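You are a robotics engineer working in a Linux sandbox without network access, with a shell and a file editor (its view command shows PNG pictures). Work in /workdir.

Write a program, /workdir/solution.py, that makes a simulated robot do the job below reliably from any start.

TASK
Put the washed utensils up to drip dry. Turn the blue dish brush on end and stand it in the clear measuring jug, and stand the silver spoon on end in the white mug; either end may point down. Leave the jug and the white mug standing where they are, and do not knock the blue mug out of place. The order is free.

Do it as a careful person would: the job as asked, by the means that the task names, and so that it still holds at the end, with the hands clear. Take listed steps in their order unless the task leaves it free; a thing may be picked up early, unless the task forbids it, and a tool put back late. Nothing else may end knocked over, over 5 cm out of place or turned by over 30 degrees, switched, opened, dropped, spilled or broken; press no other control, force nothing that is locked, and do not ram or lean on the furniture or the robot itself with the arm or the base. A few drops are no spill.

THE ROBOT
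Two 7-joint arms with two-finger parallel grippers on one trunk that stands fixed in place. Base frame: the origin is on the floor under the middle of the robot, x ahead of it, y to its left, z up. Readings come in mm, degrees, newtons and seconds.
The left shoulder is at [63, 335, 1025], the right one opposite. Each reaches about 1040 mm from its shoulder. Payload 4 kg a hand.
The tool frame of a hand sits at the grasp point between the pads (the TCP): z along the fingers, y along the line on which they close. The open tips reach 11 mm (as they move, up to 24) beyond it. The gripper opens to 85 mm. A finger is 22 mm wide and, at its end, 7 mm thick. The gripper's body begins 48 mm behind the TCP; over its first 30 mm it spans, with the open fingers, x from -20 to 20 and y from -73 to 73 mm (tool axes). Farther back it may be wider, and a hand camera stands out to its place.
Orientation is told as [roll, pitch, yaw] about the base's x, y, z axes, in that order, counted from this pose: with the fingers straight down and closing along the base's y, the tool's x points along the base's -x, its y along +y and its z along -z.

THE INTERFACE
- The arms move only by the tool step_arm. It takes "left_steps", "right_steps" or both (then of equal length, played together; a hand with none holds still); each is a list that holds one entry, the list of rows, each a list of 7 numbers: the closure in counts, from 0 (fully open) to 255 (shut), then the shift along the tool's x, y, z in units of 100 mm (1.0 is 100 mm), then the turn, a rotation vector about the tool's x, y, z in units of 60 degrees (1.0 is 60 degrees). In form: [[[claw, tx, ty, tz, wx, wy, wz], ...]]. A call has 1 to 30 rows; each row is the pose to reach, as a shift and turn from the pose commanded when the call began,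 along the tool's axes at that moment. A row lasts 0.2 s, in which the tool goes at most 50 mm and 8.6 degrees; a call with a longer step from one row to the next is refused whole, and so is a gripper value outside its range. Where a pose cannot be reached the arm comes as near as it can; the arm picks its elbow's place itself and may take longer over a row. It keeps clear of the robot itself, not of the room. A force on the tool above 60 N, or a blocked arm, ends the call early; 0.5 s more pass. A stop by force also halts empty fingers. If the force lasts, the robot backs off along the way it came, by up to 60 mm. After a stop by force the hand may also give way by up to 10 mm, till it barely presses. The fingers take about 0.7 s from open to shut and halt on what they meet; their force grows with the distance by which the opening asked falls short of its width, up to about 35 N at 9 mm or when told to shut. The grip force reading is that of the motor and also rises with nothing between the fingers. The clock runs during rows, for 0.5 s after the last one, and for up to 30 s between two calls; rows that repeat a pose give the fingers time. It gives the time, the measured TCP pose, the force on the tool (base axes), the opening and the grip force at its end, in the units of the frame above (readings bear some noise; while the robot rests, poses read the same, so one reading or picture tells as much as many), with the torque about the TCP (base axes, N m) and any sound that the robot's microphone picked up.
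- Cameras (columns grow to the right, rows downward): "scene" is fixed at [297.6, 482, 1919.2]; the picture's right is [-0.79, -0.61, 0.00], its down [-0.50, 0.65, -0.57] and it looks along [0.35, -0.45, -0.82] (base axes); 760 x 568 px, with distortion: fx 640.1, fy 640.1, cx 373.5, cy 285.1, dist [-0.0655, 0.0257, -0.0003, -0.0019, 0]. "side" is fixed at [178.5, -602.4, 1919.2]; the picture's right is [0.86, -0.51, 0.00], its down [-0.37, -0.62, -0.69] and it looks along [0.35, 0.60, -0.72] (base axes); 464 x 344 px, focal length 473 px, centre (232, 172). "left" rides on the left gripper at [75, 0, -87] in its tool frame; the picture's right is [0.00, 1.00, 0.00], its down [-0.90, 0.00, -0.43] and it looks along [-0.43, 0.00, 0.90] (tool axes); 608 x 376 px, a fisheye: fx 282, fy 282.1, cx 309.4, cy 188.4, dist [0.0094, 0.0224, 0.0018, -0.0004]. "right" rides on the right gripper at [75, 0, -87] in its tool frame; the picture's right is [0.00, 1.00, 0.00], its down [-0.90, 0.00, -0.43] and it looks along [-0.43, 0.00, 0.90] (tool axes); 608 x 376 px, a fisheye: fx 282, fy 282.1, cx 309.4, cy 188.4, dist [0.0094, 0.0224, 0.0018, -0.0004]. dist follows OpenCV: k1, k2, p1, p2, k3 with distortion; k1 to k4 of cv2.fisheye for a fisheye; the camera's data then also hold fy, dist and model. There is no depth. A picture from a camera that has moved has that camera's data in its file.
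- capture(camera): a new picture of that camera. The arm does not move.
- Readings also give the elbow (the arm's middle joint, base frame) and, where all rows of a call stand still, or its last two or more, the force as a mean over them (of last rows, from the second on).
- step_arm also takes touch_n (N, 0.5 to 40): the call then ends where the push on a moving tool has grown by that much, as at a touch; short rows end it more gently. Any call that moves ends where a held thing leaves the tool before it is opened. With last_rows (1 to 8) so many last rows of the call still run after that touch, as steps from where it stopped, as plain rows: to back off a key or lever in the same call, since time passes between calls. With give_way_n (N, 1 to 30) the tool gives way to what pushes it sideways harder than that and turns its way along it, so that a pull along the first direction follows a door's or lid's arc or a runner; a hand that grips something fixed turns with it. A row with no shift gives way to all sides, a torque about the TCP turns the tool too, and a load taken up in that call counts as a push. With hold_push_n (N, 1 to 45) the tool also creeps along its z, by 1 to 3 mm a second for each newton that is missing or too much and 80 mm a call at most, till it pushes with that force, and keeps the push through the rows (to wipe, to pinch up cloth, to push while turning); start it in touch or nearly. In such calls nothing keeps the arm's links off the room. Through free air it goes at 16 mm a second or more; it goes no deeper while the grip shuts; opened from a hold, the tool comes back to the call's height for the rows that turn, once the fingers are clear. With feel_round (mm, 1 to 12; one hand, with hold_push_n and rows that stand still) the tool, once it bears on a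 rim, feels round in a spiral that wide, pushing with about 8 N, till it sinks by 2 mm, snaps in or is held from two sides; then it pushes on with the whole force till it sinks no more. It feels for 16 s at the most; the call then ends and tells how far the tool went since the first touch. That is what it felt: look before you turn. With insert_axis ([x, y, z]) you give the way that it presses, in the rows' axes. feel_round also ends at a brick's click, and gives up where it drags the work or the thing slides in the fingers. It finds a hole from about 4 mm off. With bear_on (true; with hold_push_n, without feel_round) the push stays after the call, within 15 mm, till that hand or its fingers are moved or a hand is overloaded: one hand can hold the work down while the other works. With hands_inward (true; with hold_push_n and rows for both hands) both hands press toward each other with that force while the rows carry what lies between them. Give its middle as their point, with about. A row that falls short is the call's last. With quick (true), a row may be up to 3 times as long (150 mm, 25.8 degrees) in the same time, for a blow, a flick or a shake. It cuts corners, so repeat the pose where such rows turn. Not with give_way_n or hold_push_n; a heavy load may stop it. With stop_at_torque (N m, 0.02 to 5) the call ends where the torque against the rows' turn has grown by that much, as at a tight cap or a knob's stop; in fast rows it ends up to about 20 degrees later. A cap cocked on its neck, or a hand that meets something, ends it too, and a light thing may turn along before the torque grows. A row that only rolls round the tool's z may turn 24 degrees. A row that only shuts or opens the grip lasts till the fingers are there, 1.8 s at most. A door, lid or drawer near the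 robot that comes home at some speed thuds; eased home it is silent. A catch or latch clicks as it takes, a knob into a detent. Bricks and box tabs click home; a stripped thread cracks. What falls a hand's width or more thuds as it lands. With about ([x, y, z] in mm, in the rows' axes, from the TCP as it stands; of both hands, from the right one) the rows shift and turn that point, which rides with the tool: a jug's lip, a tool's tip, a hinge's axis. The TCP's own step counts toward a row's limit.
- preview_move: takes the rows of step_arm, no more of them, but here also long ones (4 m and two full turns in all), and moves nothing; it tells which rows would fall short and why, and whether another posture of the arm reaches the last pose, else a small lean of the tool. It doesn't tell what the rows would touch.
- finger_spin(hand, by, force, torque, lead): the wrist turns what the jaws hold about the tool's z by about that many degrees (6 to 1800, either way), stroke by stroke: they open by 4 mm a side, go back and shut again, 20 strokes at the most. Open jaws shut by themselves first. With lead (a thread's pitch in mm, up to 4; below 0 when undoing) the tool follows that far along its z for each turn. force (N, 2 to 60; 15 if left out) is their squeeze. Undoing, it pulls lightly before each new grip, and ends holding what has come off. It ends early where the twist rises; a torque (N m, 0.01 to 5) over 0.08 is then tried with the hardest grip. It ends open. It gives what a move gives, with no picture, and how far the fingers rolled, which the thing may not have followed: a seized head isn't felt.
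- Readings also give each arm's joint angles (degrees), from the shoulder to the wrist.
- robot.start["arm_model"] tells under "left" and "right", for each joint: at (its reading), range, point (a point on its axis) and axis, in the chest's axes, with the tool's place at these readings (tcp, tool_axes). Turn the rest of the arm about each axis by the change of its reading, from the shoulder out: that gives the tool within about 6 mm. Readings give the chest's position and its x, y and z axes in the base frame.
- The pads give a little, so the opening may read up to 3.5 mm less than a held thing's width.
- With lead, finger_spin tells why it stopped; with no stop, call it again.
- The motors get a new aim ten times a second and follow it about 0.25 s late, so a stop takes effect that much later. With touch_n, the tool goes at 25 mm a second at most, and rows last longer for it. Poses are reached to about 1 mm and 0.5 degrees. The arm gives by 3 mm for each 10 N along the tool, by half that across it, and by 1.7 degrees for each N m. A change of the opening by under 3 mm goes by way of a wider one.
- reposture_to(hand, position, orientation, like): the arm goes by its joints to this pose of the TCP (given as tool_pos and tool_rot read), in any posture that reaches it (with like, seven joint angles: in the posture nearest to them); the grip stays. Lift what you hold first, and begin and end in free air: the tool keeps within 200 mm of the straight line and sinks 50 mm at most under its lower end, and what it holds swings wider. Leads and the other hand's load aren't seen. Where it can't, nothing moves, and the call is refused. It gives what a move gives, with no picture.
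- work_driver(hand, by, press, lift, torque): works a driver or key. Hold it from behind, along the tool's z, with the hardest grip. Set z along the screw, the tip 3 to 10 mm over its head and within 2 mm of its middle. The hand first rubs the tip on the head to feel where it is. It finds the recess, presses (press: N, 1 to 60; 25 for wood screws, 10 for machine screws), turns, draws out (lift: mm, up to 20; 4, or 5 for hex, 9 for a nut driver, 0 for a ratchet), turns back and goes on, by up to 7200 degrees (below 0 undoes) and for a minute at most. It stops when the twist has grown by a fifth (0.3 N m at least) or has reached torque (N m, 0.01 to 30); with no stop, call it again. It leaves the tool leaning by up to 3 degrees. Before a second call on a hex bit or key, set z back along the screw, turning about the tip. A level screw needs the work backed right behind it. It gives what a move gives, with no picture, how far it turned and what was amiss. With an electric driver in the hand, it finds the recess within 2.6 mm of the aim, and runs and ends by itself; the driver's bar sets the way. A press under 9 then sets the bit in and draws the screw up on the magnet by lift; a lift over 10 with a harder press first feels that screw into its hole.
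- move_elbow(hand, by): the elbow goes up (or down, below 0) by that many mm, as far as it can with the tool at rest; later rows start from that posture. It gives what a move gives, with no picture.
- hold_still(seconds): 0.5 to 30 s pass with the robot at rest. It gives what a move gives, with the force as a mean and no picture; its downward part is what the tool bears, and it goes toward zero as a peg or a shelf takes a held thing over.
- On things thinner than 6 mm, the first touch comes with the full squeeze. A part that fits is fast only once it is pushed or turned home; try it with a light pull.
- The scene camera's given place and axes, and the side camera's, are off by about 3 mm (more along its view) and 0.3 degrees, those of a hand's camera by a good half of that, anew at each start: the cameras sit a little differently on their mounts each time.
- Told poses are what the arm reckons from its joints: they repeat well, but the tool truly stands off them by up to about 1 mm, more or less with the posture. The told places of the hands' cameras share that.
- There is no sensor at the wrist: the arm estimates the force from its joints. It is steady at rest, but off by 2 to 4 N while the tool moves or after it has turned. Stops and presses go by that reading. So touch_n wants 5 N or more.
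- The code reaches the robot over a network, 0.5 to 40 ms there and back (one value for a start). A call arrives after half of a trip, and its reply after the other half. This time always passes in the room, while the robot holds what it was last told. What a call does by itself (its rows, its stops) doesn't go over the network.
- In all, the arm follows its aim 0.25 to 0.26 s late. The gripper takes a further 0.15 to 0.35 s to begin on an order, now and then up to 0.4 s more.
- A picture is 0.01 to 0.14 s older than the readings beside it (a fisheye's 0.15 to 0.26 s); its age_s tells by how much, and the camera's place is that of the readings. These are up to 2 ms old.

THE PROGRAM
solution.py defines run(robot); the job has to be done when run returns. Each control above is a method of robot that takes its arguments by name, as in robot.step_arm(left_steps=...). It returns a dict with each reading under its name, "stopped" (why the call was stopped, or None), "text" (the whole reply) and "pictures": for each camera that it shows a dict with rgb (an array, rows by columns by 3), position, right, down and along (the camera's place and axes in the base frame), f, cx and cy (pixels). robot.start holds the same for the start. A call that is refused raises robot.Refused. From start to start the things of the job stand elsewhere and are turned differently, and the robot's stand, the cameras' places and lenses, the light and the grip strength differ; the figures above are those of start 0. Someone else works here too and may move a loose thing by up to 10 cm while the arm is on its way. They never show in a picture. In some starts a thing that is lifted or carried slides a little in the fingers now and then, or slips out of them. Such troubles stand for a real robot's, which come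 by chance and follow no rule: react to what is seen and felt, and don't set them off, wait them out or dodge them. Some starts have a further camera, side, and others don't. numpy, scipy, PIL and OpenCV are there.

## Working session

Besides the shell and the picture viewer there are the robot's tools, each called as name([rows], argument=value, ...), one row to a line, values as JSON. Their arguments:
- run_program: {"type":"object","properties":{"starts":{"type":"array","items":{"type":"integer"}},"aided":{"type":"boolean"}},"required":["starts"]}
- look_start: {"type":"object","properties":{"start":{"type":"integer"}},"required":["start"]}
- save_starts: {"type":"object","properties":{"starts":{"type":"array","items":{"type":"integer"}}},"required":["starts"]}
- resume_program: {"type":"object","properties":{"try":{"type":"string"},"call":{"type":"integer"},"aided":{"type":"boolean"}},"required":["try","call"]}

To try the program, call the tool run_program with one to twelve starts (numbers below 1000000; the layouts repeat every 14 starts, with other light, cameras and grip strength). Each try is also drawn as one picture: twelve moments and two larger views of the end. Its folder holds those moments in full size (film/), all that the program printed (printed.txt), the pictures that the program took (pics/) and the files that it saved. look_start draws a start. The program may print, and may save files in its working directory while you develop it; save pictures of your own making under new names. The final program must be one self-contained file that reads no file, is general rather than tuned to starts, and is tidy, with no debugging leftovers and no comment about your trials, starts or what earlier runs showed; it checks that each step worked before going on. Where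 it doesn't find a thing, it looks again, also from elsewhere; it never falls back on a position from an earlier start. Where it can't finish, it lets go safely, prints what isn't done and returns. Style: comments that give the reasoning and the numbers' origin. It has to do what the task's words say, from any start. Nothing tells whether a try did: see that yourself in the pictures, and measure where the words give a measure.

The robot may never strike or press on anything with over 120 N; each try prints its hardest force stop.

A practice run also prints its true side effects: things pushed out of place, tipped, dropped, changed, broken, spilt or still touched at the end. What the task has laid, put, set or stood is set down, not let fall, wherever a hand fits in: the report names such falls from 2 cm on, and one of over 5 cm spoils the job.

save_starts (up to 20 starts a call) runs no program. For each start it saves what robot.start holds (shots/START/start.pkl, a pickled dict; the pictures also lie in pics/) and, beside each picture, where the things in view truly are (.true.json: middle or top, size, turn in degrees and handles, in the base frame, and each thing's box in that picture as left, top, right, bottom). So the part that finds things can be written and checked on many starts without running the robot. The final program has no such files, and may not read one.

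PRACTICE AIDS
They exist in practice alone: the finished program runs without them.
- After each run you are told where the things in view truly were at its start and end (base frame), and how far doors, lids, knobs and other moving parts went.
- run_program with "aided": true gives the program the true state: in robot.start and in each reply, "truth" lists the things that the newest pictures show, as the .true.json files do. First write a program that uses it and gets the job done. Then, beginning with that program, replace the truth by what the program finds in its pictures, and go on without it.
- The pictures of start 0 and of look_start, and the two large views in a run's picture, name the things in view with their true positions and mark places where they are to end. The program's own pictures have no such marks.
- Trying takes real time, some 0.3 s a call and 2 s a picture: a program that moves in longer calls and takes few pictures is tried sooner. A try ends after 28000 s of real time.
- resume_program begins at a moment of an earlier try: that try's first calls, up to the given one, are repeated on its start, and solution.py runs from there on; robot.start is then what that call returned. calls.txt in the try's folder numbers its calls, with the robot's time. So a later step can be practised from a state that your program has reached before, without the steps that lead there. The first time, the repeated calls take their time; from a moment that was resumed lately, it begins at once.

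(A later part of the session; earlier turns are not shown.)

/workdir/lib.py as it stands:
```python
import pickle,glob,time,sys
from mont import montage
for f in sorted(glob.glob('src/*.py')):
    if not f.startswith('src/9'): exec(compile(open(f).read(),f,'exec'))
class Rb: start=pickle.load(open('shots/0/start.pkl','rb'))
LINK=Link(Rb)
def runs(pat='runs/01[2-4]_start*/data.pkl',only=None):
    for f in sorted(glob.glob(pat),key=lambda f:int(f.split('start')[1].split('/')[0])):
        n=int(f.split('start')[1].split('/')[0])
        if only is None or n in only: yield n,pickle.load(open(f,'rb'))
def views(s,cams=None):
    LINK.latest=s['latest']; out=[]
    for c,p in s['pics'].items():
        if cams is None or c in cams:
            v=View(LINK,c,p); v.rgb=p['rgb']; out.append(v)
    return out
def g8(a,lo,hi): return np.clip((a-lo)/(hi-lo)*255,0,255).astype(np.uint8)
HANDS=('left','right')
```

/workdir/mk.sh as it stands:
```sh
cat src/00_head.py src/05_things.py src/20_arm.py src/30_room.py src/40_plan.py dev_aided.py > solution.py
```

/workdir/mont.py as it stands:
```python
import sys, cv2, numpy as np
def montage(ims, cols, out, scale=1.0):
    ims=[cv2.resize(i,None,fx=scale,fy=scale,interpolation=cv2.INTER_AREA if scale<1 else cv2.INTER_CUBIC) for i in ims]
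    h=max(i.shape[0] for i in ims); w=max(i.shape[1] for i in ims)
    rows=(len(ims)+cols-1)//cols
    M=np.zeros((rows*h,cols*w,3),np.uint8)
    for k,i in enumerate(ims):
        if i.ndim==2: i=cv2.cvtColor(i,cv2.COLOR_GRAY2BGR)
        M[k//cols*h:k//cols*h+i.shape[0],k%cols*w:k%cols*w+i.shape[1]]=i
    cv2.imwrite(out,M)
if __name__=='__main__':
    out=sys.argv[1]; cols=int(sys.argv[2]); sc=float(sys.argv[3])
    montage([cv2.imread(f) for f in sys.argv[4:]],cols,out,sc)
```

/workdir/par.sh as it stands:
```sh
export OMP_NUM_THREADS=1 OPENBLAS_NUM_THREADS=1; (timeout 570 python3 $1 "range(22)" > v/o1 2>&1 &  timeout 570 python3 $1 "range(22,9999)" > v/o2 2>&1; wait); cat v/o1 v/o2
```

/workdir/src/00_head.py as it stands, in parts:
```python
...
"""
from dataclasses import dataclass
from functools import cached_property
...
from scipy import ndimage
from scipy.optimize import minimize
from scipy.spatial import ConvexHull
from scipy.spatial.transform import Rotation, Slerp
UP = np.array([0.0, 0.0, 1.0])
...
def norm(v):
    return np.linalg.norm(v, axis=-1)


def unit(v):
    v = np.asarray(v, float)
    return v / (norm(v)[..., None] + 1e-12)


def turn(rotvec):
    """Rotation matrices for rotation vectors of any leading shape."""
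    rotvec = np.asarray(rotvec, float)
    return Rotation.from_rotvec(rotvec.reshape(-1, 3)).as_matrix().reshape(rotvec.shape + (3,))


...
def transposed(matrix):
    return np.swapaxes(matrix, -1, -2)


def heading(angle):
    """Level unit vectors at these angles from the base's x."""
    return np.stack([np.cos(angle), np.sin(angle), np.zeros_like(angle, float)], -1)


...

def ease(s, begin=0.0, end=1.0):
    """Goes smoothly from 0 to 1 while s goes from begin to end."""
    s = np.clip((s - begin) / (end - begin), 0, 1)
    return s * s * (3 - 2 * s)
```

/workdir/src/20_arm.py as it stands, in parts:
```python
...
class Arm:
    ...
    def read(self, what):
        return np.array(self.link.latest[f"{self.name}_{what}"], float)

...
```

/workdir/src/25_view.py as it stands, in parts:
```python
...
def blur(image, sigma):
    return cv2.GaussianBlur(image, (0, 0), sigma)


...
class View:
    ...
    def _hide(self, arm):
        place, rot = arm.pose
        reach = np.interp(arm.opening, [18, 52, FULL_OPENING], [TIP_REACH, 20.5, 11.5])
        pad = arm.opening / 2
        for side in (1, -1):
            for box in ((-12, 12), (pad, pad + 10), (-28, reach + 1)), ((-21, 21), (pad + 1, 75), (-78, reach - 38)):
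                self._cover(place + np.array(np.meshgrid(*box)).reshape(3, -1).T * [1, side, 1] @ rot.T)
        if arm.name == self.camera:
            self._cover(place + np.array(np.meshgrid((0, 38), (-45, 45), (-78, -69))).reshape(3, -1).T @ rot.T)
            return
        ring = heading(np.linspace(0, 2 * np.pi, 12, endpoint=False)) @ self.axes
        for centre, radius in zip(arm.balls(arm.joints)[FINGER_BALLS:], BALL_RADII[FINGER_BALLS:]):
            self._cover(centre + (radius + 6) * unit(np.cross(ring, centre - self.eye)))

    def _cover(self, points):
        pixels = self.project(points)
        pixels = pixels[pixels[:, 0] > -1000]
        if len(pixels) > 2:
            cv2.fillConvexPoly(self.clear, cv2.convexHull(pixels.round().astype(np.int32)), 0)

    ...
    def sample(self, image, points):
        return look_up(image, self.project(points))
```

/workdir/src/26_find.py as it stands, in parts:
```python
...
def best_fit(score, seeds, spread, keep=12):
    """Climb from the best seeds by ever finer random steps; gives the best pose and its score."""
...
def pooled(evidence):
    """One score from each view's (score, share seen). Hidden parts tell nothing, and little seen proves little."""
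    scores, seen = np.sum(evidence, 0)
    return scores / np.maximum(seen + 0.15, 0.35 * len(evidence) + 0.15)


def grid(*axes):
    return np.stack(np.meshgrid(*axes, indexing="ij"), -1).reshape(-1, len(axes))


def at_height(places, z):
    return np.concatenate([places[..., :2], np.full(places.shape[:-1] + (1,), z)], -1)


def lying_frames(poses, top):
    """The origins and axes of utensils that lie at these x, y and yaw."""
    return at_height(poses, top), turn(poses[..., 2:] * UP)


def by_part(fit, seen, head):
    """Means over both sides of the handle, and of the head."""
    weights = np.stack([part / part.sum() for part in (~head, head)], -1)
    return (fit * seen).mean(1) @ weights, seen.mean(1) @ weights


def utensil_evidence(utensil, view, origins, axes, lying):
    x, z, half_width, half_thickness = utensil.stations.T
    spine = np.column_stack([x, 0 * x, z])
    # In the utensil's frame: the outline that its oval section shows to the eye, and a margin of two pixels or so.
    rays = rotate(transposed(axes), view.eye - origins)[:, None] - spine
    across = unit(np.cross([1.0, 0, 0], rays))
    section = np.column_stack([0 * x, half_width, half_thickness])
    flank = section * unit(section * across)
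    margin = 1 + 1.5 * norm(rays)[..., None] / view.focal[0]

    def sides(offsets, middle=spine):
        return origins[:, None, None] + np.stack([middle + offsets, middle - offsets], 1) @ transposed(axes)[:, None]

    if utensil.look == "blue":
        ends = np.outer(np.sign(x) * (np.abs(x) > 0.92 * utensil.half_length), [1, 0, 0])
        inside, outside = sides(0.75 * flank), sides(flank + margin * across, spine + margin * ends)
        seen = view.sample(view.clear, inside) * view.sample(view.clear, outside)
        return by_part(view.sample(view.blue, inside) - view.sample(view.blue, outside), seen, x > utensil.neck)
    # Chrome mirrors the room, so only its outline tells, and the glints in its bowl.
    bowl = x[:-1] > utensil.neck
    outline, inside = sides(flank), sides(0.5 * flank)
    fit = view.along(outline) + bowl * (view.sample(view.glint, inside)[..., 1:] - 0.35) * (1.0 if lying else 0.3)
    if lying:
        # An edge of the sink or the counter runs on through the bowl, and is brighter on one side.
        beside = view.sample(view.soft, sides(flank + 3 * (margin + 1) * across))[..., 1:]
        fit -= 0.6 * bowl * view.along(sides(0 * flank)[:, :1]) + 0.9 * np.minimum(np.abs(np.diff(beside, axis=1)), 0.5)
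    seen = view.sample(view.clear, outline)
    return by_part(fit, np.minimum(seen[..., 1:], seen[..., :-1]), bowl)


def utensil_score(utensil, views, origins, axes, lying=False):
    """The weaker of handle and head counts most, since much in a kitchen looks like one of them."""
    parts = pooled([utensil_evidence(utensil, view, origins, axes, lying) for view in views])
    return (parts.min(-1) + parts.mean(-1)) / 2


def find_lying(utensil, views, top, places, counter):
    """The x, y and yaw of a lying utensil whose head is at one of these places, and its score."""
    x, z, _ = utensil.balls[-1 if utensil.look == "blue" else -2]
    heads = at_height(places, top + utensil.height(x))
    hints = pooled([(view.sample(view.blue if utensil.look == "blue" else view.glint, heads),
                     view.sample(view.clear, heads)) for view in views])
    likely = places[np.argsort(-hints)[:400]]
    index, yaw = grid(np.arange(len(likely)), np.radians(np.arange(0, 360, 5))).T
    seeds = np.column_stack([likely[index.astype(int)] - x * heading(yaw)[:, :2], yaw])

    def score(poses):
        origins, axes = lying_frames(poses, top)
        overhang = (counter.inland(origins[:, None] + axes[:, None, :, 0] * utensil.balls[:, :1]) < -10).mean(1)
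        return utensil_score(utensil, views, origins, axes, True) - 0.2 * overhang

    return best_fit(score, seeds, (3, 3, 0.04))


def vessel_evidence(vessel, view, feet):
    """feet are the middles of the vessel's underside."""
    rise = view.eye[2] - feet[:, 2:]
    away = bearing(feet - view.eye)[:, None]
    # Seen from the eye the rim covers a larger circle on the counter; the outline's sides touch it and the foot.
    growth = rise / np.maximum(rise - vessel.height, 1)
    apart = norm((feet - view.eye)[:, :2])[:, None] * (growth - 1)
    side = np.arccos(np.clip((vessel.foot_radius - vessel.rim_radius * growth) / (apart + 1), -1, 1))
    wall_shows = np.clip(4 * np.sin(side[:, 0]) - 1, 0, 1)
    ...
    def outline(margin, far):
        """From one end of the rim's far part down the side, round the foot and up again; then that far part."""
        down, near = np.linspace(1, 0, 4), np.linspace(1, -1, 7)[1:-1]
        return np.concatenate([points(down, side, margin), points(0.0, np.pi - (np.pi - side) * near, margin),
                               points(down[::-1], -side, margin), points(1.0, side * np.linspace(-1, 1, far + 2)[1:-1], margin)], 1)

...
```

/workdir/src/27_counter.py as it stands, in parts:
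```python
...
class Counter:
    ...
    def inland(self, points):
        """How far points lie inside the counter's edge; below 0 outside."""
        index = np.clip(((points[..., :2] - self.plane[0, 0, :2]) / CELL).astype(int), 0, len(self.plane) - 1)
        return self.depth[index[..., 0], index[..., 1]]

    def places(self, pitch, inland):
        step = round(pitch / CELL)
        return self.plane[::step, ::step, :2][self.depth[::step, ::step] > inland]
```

View /workdir/v/a.png

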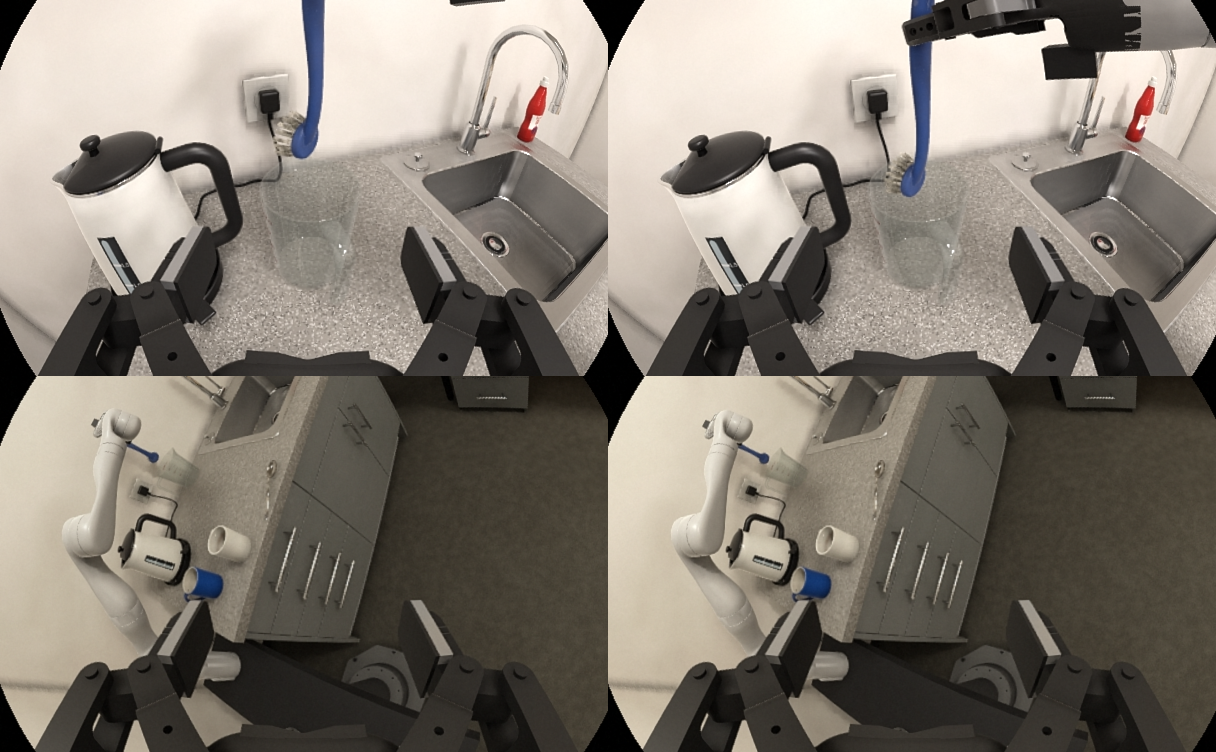

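```bash
cd /workdir && cat > src/05_things.py <<'E'
# ---------------------------------------------------------------- the things (shapes measured on close pictures)

@dataclass(frozen=True, eq=False)
class Vessel:
    name: str
    look: str               # "clear", "blue" or "white"
    foot_radius: float
    rim_radius: float
    height: float
    floor: float            # height of the inside bottom
    handle: np.ndarray      # rows of distance from the axis and height, along the handle's middle
    posts: tuple            # upright cylinders that cover it: distance toward the handle, radius, height


@dataclass(frozen=True, eq=False)
class Utensil:
    """Its own frame lies on the counter under its middle, x toward the head and z up."""
    name: str
    look: str               # "blue" or "chrome"
    vessel: Vessel
    spine: np.ndarray       # rows of x, z, half width and half thickness along it
    neck: float             # x where the head begins
    balls: np.ndarray       # rows of x, z and radius that cover it
    grips: tuple            # to stand it by: x of the grip, the end that goes down (1: head), a cost
    other_grips: tuple      # x of further grips, to lay it elsewhere by
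    tilts: tuple            # degrees by which the fingers may point toward the lower end, the best first
    fingertip_height: float
    lean: float             # from the middle of the vessel's bottom to just short of its rim

    def height(self, x):
        return np.interp(x, self.spine[:, 0], self.spine[:, 1])

    def width(self, x):
        return 2 * np.interp(x, self.spine[:, 0], self.spine[:, 2])

    @cached_property
    def stations(self):
        """The spine's rows at even steps along the outline."""
        way = np.concatenate([[0], np.cumsum(norm(np.diff(self.spine[:, ::2], axis=0)))])
        return np.column_stack([np.interp(np.linspace(0, way[-1], 38), way, column) for column in self.spine.T])

    def centres(self, origins, axes):
        """Where its balls are, for frames of any leading shape."""
        return origins[..., None, :] + np.insert(self.balls[:, :2], 1, 0, axis=1) @ transposed(axes)


MUG_HANDLE = np.array([[44, 80], [56, 82], [67, 74], [72, 58], [68, 41], [56, 30], [44, 28]], float)
MUG_POSTS = ((0, 39, 95), (60, 19, 88))
WHITE_MUG = Vessel("white mug", "white", 38, 39, 95, 10, MUG_HANDLE, MUG_POSTS)
BLUE_MUG = Vessel("blue mug", "blue", 38, 39, 95, 10, MUG_HANDLE, MUG_POSTS)
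JUG = Vessel("measuring jug", "clear", 48, 60, 145, 7,
             np.array([[66, 133], [80, 134], [92, 130], [96, 110], [96, 85], [95, 60], [94, 40]], float),
             ((0, 60, 145), (83, 19, 142), (-56, 16, 145)))
KETTLE = Vessel("kettle", "white", 88, 65, 215, 0,
                np.array([[75, 195], [105, 197], [128, 188], [135, 150], [133, 110], [125, 70], [95, 55]], float),
                ((0, 92, 220), (0, 25, 248), (115, 35, 212)))
VESSELS = (JUG, WHITE_MUG, BLUE_MUG, KETTLE)

# Head up it would lean far over the jug's rim, so that is the last resort.
BRUSH = Utensil(
    "dish brush", "blue", JUG,
    spine=np.array([[-125, 6, 1, 1], [-121, 6, 8, 4], [-113, 7, 11, 6], [-90, 9, 12, 7], [-65, 13, 12, 7.5],
                    [-42, 18, 11.5, 7], [-20, 23, 10, 7], [0, 27, 8.5, 6], [20, 30, 8, 6], [40, 32, 8, 6],
                    [60, 33, 9, 6], [78, 32, 10, 6], [86, 31, 16, 7], [99, 30, 20.5, 7], [112, 29, 16, 6],
                    [120, 28, 2, 3]], float), neck=70,
    balls=np.array([[-113, 7, 12], [-78, 11, 13], [-42, 18, 12], [-8, 25, 11], [26, 31, 10], [60, 33, 11],
                    [100, 19, 26]], float),
    grips=((-70, 1, 0.0), (-92, 1, 1.0), (55, -1, 8.0)), other_grips=(15, -30),
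    tilts=(20, 10, 30, 0, -10, -20), fingertip_height=3.0, lean=np.radians(19))

# The handle lies flat at its end, so it is taken where it has risen to 8 mm; that is still
# 125 mm from the bowl's tip, and the mug is 85 mm deep.
SPOON = Utensil(
    "spoon", "chrome", WHITE_MUG,
    spine=np.array([[-94, 2, 1, 1], [-89, 2, 5.5, 1.3], [-65, 3, 5.7, 1.3], [-40, 6, 5.2, 1.3], [-20, 10, 4.5, 1.3],
                    [0, 14, 3.6, 1.5], [16, 16, 3, 1.5], [31, 17, 2.6, 1.5], [35, 15, 7.5, 2], [42, 14, 14, 3],
                    [52, 13.5, 18.5, 4], [63, 13.5, 19.8, 4], [75, 13.5, 17.5, 4], [86, 14, 12, 3], [93, 14, 5, 2],
                    [95, 14, 0.5, 1]], float), neck=30,
    balls=np.array([[-88, 2, 6], [-60, 4, 6], [-32, 8, 6], [-4, 13, 6], [25, 17, 6], [60, 12, 19], [84, 13, 10]], float),
    grips=((-32, 1, 0.0),), other_grips=(-5, -55),
    tilts=(12, 22, 2, 30), fingertip_height=0.7, lean=np.radians(22))


E
python3 - <<'E'
s=open('src/25_view.py').read()
s=s.replace('''    def _cover(self, points):''','''    def without(self, solids):
        """This view with blue things hidden, and these convex sets of points."""
        view = copy(self)
        view.blue, view.edges, view.glint = self.blue, self.edges, self.glint
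        view.clear = self.clear * (blur(self.blue, 3) < 0.05)
        for points in solids:
            view._cover(points)
        return view

    def _cover(self, points):''')
open('src/25_view.py','w').write(s)
s=open('src/00_head.py').read()
s=s.replace('from dataclasses','from copy import copy\nfrom dataclasses').replace('from scipy.optimize import minimize\n','')
s=s[:s.index('def ease(')]+'''def grid(*axes):
    """All combinations, one to a row."""
    return np.stack(np.meshgrid(*axes, indexing="ij"), -1).reshape(-1, len(axes))


def at_height(places, z):
    return np.concatenate([places[..., :2], np.full(places.shape[:-1] + (1,), z)], -1)


def lying_frames(poses, top):
    """The origins and axes of utensils that lie at these x, y and yaw."""
    return at_height(poses, top), turn(poses[..., 2:] * UP)


RING = heading(np.linspace(0, 2 * np.pi, 16, endpoint=False))


'''
open('src/00_head.py','w').write(s)
s=open('src/25_view.py').read()
s=s.replace("        ring = heading(np.linspace(0, 2 * np.pi, 12, endpoint=False)) @ self.axes\n","").replace("np.cross(ring, centre","np.cross(RING @ self.axes, centre")
open('src/25_view.py','w').write(s)
s=open('src/26_find.py').read()
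s=s[:s.index('def grid(')]+s[s.index('def by_part('):]
s=s.replace("np.maximum(seen + 0.15, 0.35 * len(evidence) + 0.15)","(np.maximum(seen, min(0.35 * len(evidence), 1.2)) + 0.15)")
s=s.replace("0.92 * utensil.half_length","0.92 * x[-1]")
a=s.index('def find_lying'); b=s.index('def vessel_evidence')
s=s[:a]+'''def find_lying(utensil, views, top, counter):
    """The x, y and yaw of a utensil that lies anywhere on the counter, and its score."""
    x = utensil.spine[utensil.spine[:, 2].argmax(), 0]
    heads = at_height(counter.places(6, -50), top + utensil.height(x))
    hints = pooled([(view.sample((view.blue if utensil.look == "blue" else view.glint) * view.clear, heads),
                     view.sample(view.clear, heads)) for view in views])
    likely = heads[np.argsort(-hints + 0.2 * (counter.inland(heads) < 0))[:400], :2]
    index, yaw = grid(np.arange(len(likely)), np.radians(np.arange(0, 360, 5))).T
    seeds = np.column_stack([likely[index.astype(int)] - x * heading(yaw)[:, :2], yaw])

    def score(poses):
        frames = lying_frames(poses, top)
        overhang = (counter.inland(utensil.centres(*frames)) < -10).mean(1)
        return utensil_score(utensil, views, *frames, lying=True) - 0.1 * overhang

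    return best_fit(score, seeds, (3, 3, 0.04))


def refit_lying(utensil, views, top, pose, along, across):
    """The same near a known pose: within about so many mm along and across it."""
    spread = np.array([along, across, across / 80])
    ahead = turn(pose[2] * UP)

    def score(changes):
        frames = lying_frames(pose + changes @ ahead.T, top)
        return utensil_score(utensil, views, *frames, lying=True) - 0.01 * norm(changes / spread) ** 2

    change, value = best_fit(score, np.random.default_rng(0).normal(size=(3000, 3)) * spread * 0.7, (3, 1.5, 0.02))
    return pose + ahead @ change, value


# How far a utensil may go in the fingers: along and across itself and up the pads; its roll, pitch and yaw.
HOLD_PLAY = np.array([14, 2.5, 6, 0.3, 0.17, 0.03])


def find_held(utensil, views, origin, axes, grip):
    """The origin and axes of a held utensil, near those that it should have, and its score."""
    pivot = np.array([grip, 0, utensil.height(grip)])

    def frames(changes):
        turned = axes @ turn(changes[..., 3:])
        return origin + (pivot + changes[..., :3]) @ axes.T - turned @ pivot, turned

    change, value = best_fit(
        lambda changes: utensil_score(utensil, views, *frames(changes)) - 0.012 * norm(changes / HOLD_PLAY) ** 2,
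        np.random.default_rng(0).normal(size=(3000, 6)) * HOLD_PLAY * [1, 0.5, 0.6, 0.5, 1, 0.5],
        HOLD_PLAY * [0.3, 0.6, 0.4, 0.5, 0.25, 0.6])
    return *frames(change), value


def find_standing(utensil, views, top, axis, end):
    """The origin and axes of a utensil that stands in its vessel with that end down, and its score."""
    vessel = utensil.vessel
    x, z, radius = utensil.balls[-1 if end > 0 else 0]
    reach = np.array([vessel.foot_radius - 0.6 * radius, vessel.rim_radius])

    def frames(poses):
        """poses: x and y of the lower end and of where it passes the rim, in shares of reach; its roll, times 0.3."""
        foot = at_height(axis[:2] + poses[..., :2] * reach[0], top + vessel.floor + radius)
        ahead = end * unit(foot - at_height(axis[:2] + poses[..., 2:4] * reach[1], top + vessel.height))
        left = unit(np.cross(heading(poses[..., 4] / 0.3), ahead))
        axes = np.stack([ahead, left, np.cross(ahead, left)], -1)
        return foot - axes @ [x, 0, z], axes

    def score(poses):
        # The mug hides the spoon's bowl, so only the handle counts.
        parts = pooled([utensil_evidence(utensil, view, *frames(poses), False) for view in views])
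        return parts[:, 0] - np.maximum(0, norm(poses[:, :4].reshape(-1, 2, 2)) - [1, 1.15]).sum(1)

    angle, foot, rim, roll = grid(np.radians(np.arange(0, 360, 5)), (-0.9, -0.4, 0.1), (0.7, 0.85, 1.0),
                                  np.radians(np.arange(0, 360, 60))).T
    way = heading(angle)[:, :2]
    pose, value = best_fit(score, np.column_stack([way * foot[:, None], way * rim[:, None], 0.3 * (angle + roll)]), [0.08] * 5)
    return *frames(pose), value


def vessel_solids(vessel, top, place):
    """Convex sets of points that cover a vessel at this x, y and handle direction."""
    foot = at_height(place, top)
    handle = foot + heading(place[2]) * vessel.handle[:, :1] + vessel.handle[:, 1:] * UP
    return [foot + np.concatenate([RING * (vessel.foot_radius + 5), RING * (vessel.rim_radius + 6) + (vessel.height + 3) * UP]),
            (handle[:, None] + 14 * RING).reshape(-1, 3)]


'''+s[b:]
open('src/26_find.py','w').write(s)
E
cat > e11.py <<'E'
from lib import *
for n,d in runs(only=eval(sys.argv[1])):
  for u in(BRUSH,SPOON):
    E=[s for s in d if s['tag']=='end '+u.name]
    if not E: continue
    s=E[0]; T=s['truth']; out=f'{n:3d} {u.name[:5]}'
    sol=[x for v in(WHITE_MUG,BLUE_MUG) for x in vessel_solids(v,910,np.array([*T[v.name]['axis_at'][:2],np.radians(T[v.name]['yaw'])]))]
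    neg=[x for x in d if x['tag']==('end dish brush' if u is SPOON else 'park')] or [d[0]]
    neg2=[x for x in d if x['tag']=='close '+u.vessel.name]
    for nm,V in(('hands',views(s,HANDS)),('all',views(s)),('NEG',views(neg[0])),('NEGclose',views(neg2[0]))):
        if u is SPOON: V=[v.without(sol) for v in V]
        o,R,sc=max((find_standing(u,V,910,T[u.vessel.name]['axis_at'],e) for e in {g[1] for g in u.grips}),key=lambda r:r[2]); t=T[u.name]
        out+=f' | {nm} {sc:.2f}'+(' %4.1f'%norm(o+R[:,2]*t['size'][2]/2-t['centre']) if nm[0]!='N' else '')
    print(out,flush=True)
E
time sh par.sh e11.py | sort -k2,2 -s
```

```text
  1 dish  | hands 0.84 13.3 | all 0.78 12.1 | NEG 0.00 | NEGclose 0.01
  5 dish  | hands 0.85  6.7 | all 0.70  1.7 | NEG 0.00 | NEGclose 0.00
 14 dish  | hands 0.79  8.1 | all 0.77  7.4 | NEG 0.00 | NEGclose 0.08
 16 dish  | hands 0.79  7.8 | all 0.64 11.9 | NEG 0.00 | NEGclose 0.00
 17 dish  | hands 0.76 10.5 | all 0.68 10.5 | NEG 0.00 | NEGclose 0.01
 18 dish  | hands 0.67  8.3 | all 0.54  8.3 | NEG 0.00 | NEGclose 0.00
 20 dish  | hands 0.78 11.6 | all 0.52 11.7 | NEG 0.00 | NEGclose 0.00
 22 dish  | hands 0.68  7.4 | all 0.69  7.0 | NEG 0.00 | NEGclose 0.00
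 23 dish  | hands 0.57 10.3 | all 0.54  7.3 | NEG 0.00 | NEGclose 0.00
 24 dish  | hands 0.76 10.0 | all 0.72  1.7 | NEG 0.00 | NEGclose 0.00
 25 dish  | hands 0.59  6.5 | all 0.69  7.6 | NEG 0.00 | NEGclose 0.07
 26 dish  | hands 0.73  8.5 | all 0.70 14.2 | NEG 0.00 | NEGclose 0.00
 29 dish  | hands 0.82  7.8 | all 0.65  9.7 | NEG 0.00 | NEGclose 0.00
 33 dish  | hands 0.87  0.7 | all 0.74  1.8 | NEG 0.00 | NEGclose 0.00
  1 spoon | hands 0.35  6.6 | all 0.47  8.5 | NEG 0.27 | NEGclose 0.19
  5 spoon | hands 0.40  4.2 | all 0.41  4.4 | NEG 0.27 | NEGclose 0.15
 14 spoon | hands 0.49  4.5 | all 0.33 21.3 | NEG 0.12 | NEGclose 0.27
 16 spoon | hands 0.68 61.7 | all 0.57  5.4 | NEG 0.42 | NEGclose 0.23
 17 spoon | hands 0.73  3.4 | all 0.65  5.8 | NEG 0.25 | NEGclose 0.16
 18 spoon | hands 0.51  5.4 | all 0.41  2.8 | NEG 0.14 | NEGclose 0.14
 20 spoon | hands 0.40  0.5 | all 0.40  4.4 | NEG 0.18 | NEGclose 0.15
 21 spoon | hands 0.70 13.2 | all 0.60  5.4 | NEG 0.11 | NEGclose 0.19
 22 spoon | hands 0.45  2.8 | all 0.56  3.7 | NEG 0.38 | NEGclose 0.24
 23 spoon | hands 0.50 19.2 | all 0.44 24.5 | NEG 0.14 | NEGclose 0.15
 25 spoon | hands 0.36  4.5 | all 0.36  3.3 | NEG 0.14 | NEGclose 0.13
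 26 spoon | hands 0.60  6.1 | all 0.48  3.2 | NEG 0.18 | NEGclose 0.18
 27 spoon | hands 0.29 10.5 | all 0.38  3.6 | NEG 0.18 | NEGclose 0.24
 29 spoon | hands 0.69 61.1 | all 0.54  4.8 | NEG 0.11 | NEGclose 0.20
 33 spoon | hands 0.62 56.9 | all 0.37 46.3 | NEG 0.26 | NEGclose 0.15
real	0m49.189s
user	1m12.760s
sys	0m1.569s
```

```bash
cd /workdir; ls; wc -l src/*; cat src/00_head.py src/05_things.py
```

```text
base.py
dev_aided.py
dev_prof.py
dset.py
e1.py
e10.py
e11.py
e2.py
e3.py
e4.py
e5.py
e6.py
e7.py
e8.py
e9.py
lib.py
mk.sh
mont.py
par.sh
pics
rep.sh
runs
shots
solution.py
src
start0
t1.py
t2.py
t3.py
t4.py
v
   77 src/00_head.py
   83 src/05_things.py
  178 src/20_arm.py
  140 src/25_view.py
  200 src/26_find.py
   68 src/27_counter.py
  136 src/30_room.py
  138 src/40_plan.py
 1020 total
"""Stand the dish brush in the measuring jug and the spoon in the white mug.

Lengths are in mm and angles in radians, in the base frame, unless a name or comment says otherwise.
"""
from copy import copy
from dataclasses import dataclass
from functools import cached_property
from itertools import combinations

import cv2
import numpy as np
from scipy import ndimage
from scipy.spatial import ConvexHull
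from scipy.spatial.transform import Rotation, Slerp

UP = np.array([0.0, 0.0, 1.0])


class Setback(Exception):
    """A step did not work out; the caller looks again and has another go."""


# ---------------------------------------------------------------- geometry

def norm(v):
    return np.linalg.norm(v, axis=-1)


def unit(v):
    v = np.asarray(v, float)
    return v / (norm(v)[..., None] + 1e-12)


def turn(rotvec):
    """Rotation matrices for rotation vectors of any leading shape."""
    rotvec = np.asarray(rotvec, float)
    return Rotation.from_rotvec(rotvec.reshape(-1, 3)).as_matrix().reshape(rotvec.shape + (3,))


def turn_vector(matrix):
    return Rotation.from_matrix(matrix.reshape(-1, 3, 3)).as_rotvec().reshape(matrix.shape[:-1])


def rotate(matrix, v):
    return (matrix @ np.asarray(v, float)[..., None])[..., 0]


def transposed(matrix):
    return np.swapaxes(matrix, -1, -2)


def heading(angle):
    """Level unit vectors at these angles from the base's x."""
    return np.stack([np.cos(angle), np.sin(angle), np.zeros_like(angle, float)], -1)


def bearing(v):
    return np.arctan2(v[..., 1], v[..., 0])


def grid(*axes):
    """All combinations, one to a row."""
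    return np.stack(np.meshgrid(*axes, indexing="ij"), -1).reshape(-1, len(axes))


def at_height(places, z):
    return np.concatenate([places[..., :2], np.full(places.shape[:-1] + (1,), z)], -1)


def lying_frames(poses, top):
    """The origins and axes of utensils that lie at these x, y and yaw."""
    return at_height(poses, top), turn(poses[..., 2:] * UP)


RING = heading(np.linspace(0, 2 * np.pi, 16, endpoint=False))


# ---------------------------------------------------------------- the things (shapes measured on close pictures)

@dataclass(frozen=True, eq=False)
class Vessel:
    name: str
    look: str               # "clear", "blue" or "white"
    foot_radius: float
    rim_radius: float
    height: float
    floor: float            # height of the inside bottom
    handle: np.ndarray      # rows of distance from the axis and height, along the handle's middle
    posts: tuple            # upright cylinders that cover it: distance toward the handle, radius, height


@dataclass(frozen=True, eq=False)
class Utensil:
    """Its own frame lies on the counter under its middle, x toward the head and z up."""
    name: str
    look: str               # "blue" or "chrome"
    vessel: Vessel
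    spine: np.ndarray       # rows of x, z, half width and half thickness along it
    neck: float             # x where the head begins
    balls: np.ndarray       # rows of x, z and radius that cover it
    grips: tuple            # to stand it by: x of the grip, the end that goes down (1: head), a cost
    other_grips: tuple      # x of further grips, to lay it elsewhere by
    tilts: tuple            # degrees by which the fingers may point toward the lower end, the best first
    fingertip_height: float
    lean: float             # from the middle of the vessel's bottom to just short of its rim

    def height(self, x):
        return np.interp(x, self.spine[:, 0], self.spine[:, 1])

    def width(self, x):
        return 2 * np.interp(x, self.spine[:, 0], self.spine[:, 2])

    @cached_property
    def stations(self):
        """The spine's rows at even steps along the outline."""
        way = np.concatenate([[0], np.cumsum(norm(np.diff(self.spine[:, ::2], axis=0)))])
        return np.column_stack([np.interp(np.linspace(0, way[-1], 38), way, column) for column in self.spine.T])

    def centres(self, origins, axes):
        """Where its balls are, for frames of any leading shape."""
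        return origins[..., None, :] + np.insert(self.balls[:, :2], 1, 0, axis=1) @ transposed(axes)


MUG_HANDLE = np.array([[44, 80], [56, 82], [67, 74], [72, 58], [68, 41], [56, 30], [44, 28]], float)
MUG_POSTS = ((0, 39, 95), (60, 19, 88))
WHITE_MUG = Vessel("white mug", "white", 38, 39, 95, 10, MUG_HANDLE, MUG_POSTS)
BLUE_MUG = Vessel("blue mug", "blue", 38, 39, 95, 10, MUG_HANDLE, MUG_POSTS)
JUG = Vessel("measuring jug", "clear", 48, 60, 145, 7,
             np.array([[66, 133], [80, 134], [92, 130], [96, 110], [96, 85], [95, 60], [94, 40]], float),
             ((0, 60, 145), (83, 19, 142), (-56, 16, 145)))
KETTLE = Vessel("kettle", "white", 88, 65, 215, 0,
                np.array([[75, 195], [105, 197], [128, 188], [135, 150], [133, 110], [125, 70], [95, 55]], float),
                ((0, 92, 220), (0, 25, 248), (115, 35, 212)))
VESSELS = (JUG, WHITE_MUG, BLUE_MUG, KETTLE)

# Head up it would lean far over the jug's rim, so that is the last resort.
BRUSH = Utensil(
    "dish brush", "blue", JUG,
    spine=np.array([[-125, 6, 1, 1], [-121, 6, 8, 4], [-113, 7, 11, 6], [-90, 9, 12, 7], [-65, 13, 12, 7.5],
                    [-42, 18, 11.5, 7], [-20, 23, 10, 7], [0, 27, 8.5, 6], [20, 30, 8, 6], [40, 32, 8, 6],
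                    [60, 33, 9, 6], [78, 32, 10, 6], [86, 31, 16, 7], [99, 30, 20.5, 7], [112, 29, 16, 6],
                    [120, 28, 2, 3]], float), neck=70,
    balls=np.array([[-113, 7, 12], [-78, 11, 13], [-42, 18, 12], [-8, 25, 11], [26, 31, 10], [60, 33, 11],
                    [100, 19, 26]], float),
    grips=((-70, 1, 0.0), (-92, 1, 1.0), (55, -1, 8.0)), other_grips=(15, -30),
    tilts=(20, 10, 30, 0, -10, -20), fingertip_height=3.0, lean=np.radians(19))

# The handle lies flat at its end, so it is taken where it has risen to 8 mm; that is still
# 125 mm from the bowl's tip, and the mug is 85 mm deep.
SPOON = Utensil(
    "spoon", "chrome", WHITE_MUG,
    spine=np.array([[-94, 2, 1, 1], [-89, 2, 5.5, 1.3], [-65, 3, 5.7, 1.3], [-40, 6, 5.2, 1.3], [-20, 10, 4.5, 1.3],
                    [0, 14, 3.6, 1.5], [16, 16, 3, 1.5], [31, 17, 2.6, 1.5], [35, 15, 7.5, 2], [42, 14, 14, 3],
                    [52, 13.5, 18.5, 4], [63, 13.5, 19.8, 4], [75, 13.5, 17.5, 4], [86, 14, 12, 3], [93, 14, 5, 2],
                    [95, 14, 0.5, 1]], float), neck=30,
    balls=np.array([[-88, 2, 6], [-60, 4, 6], [-32, 8, 6], [-4, 13, 6], [25, 17, 6], [60, 12, 19], [84, 13, 10]], float),
    grips=((-32, 1, 0.0),), other_grips=(-5, -55),
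    tilts=(12, 22, 2, 30), fingertip_height=0.7, lean=np.radians(22))
```

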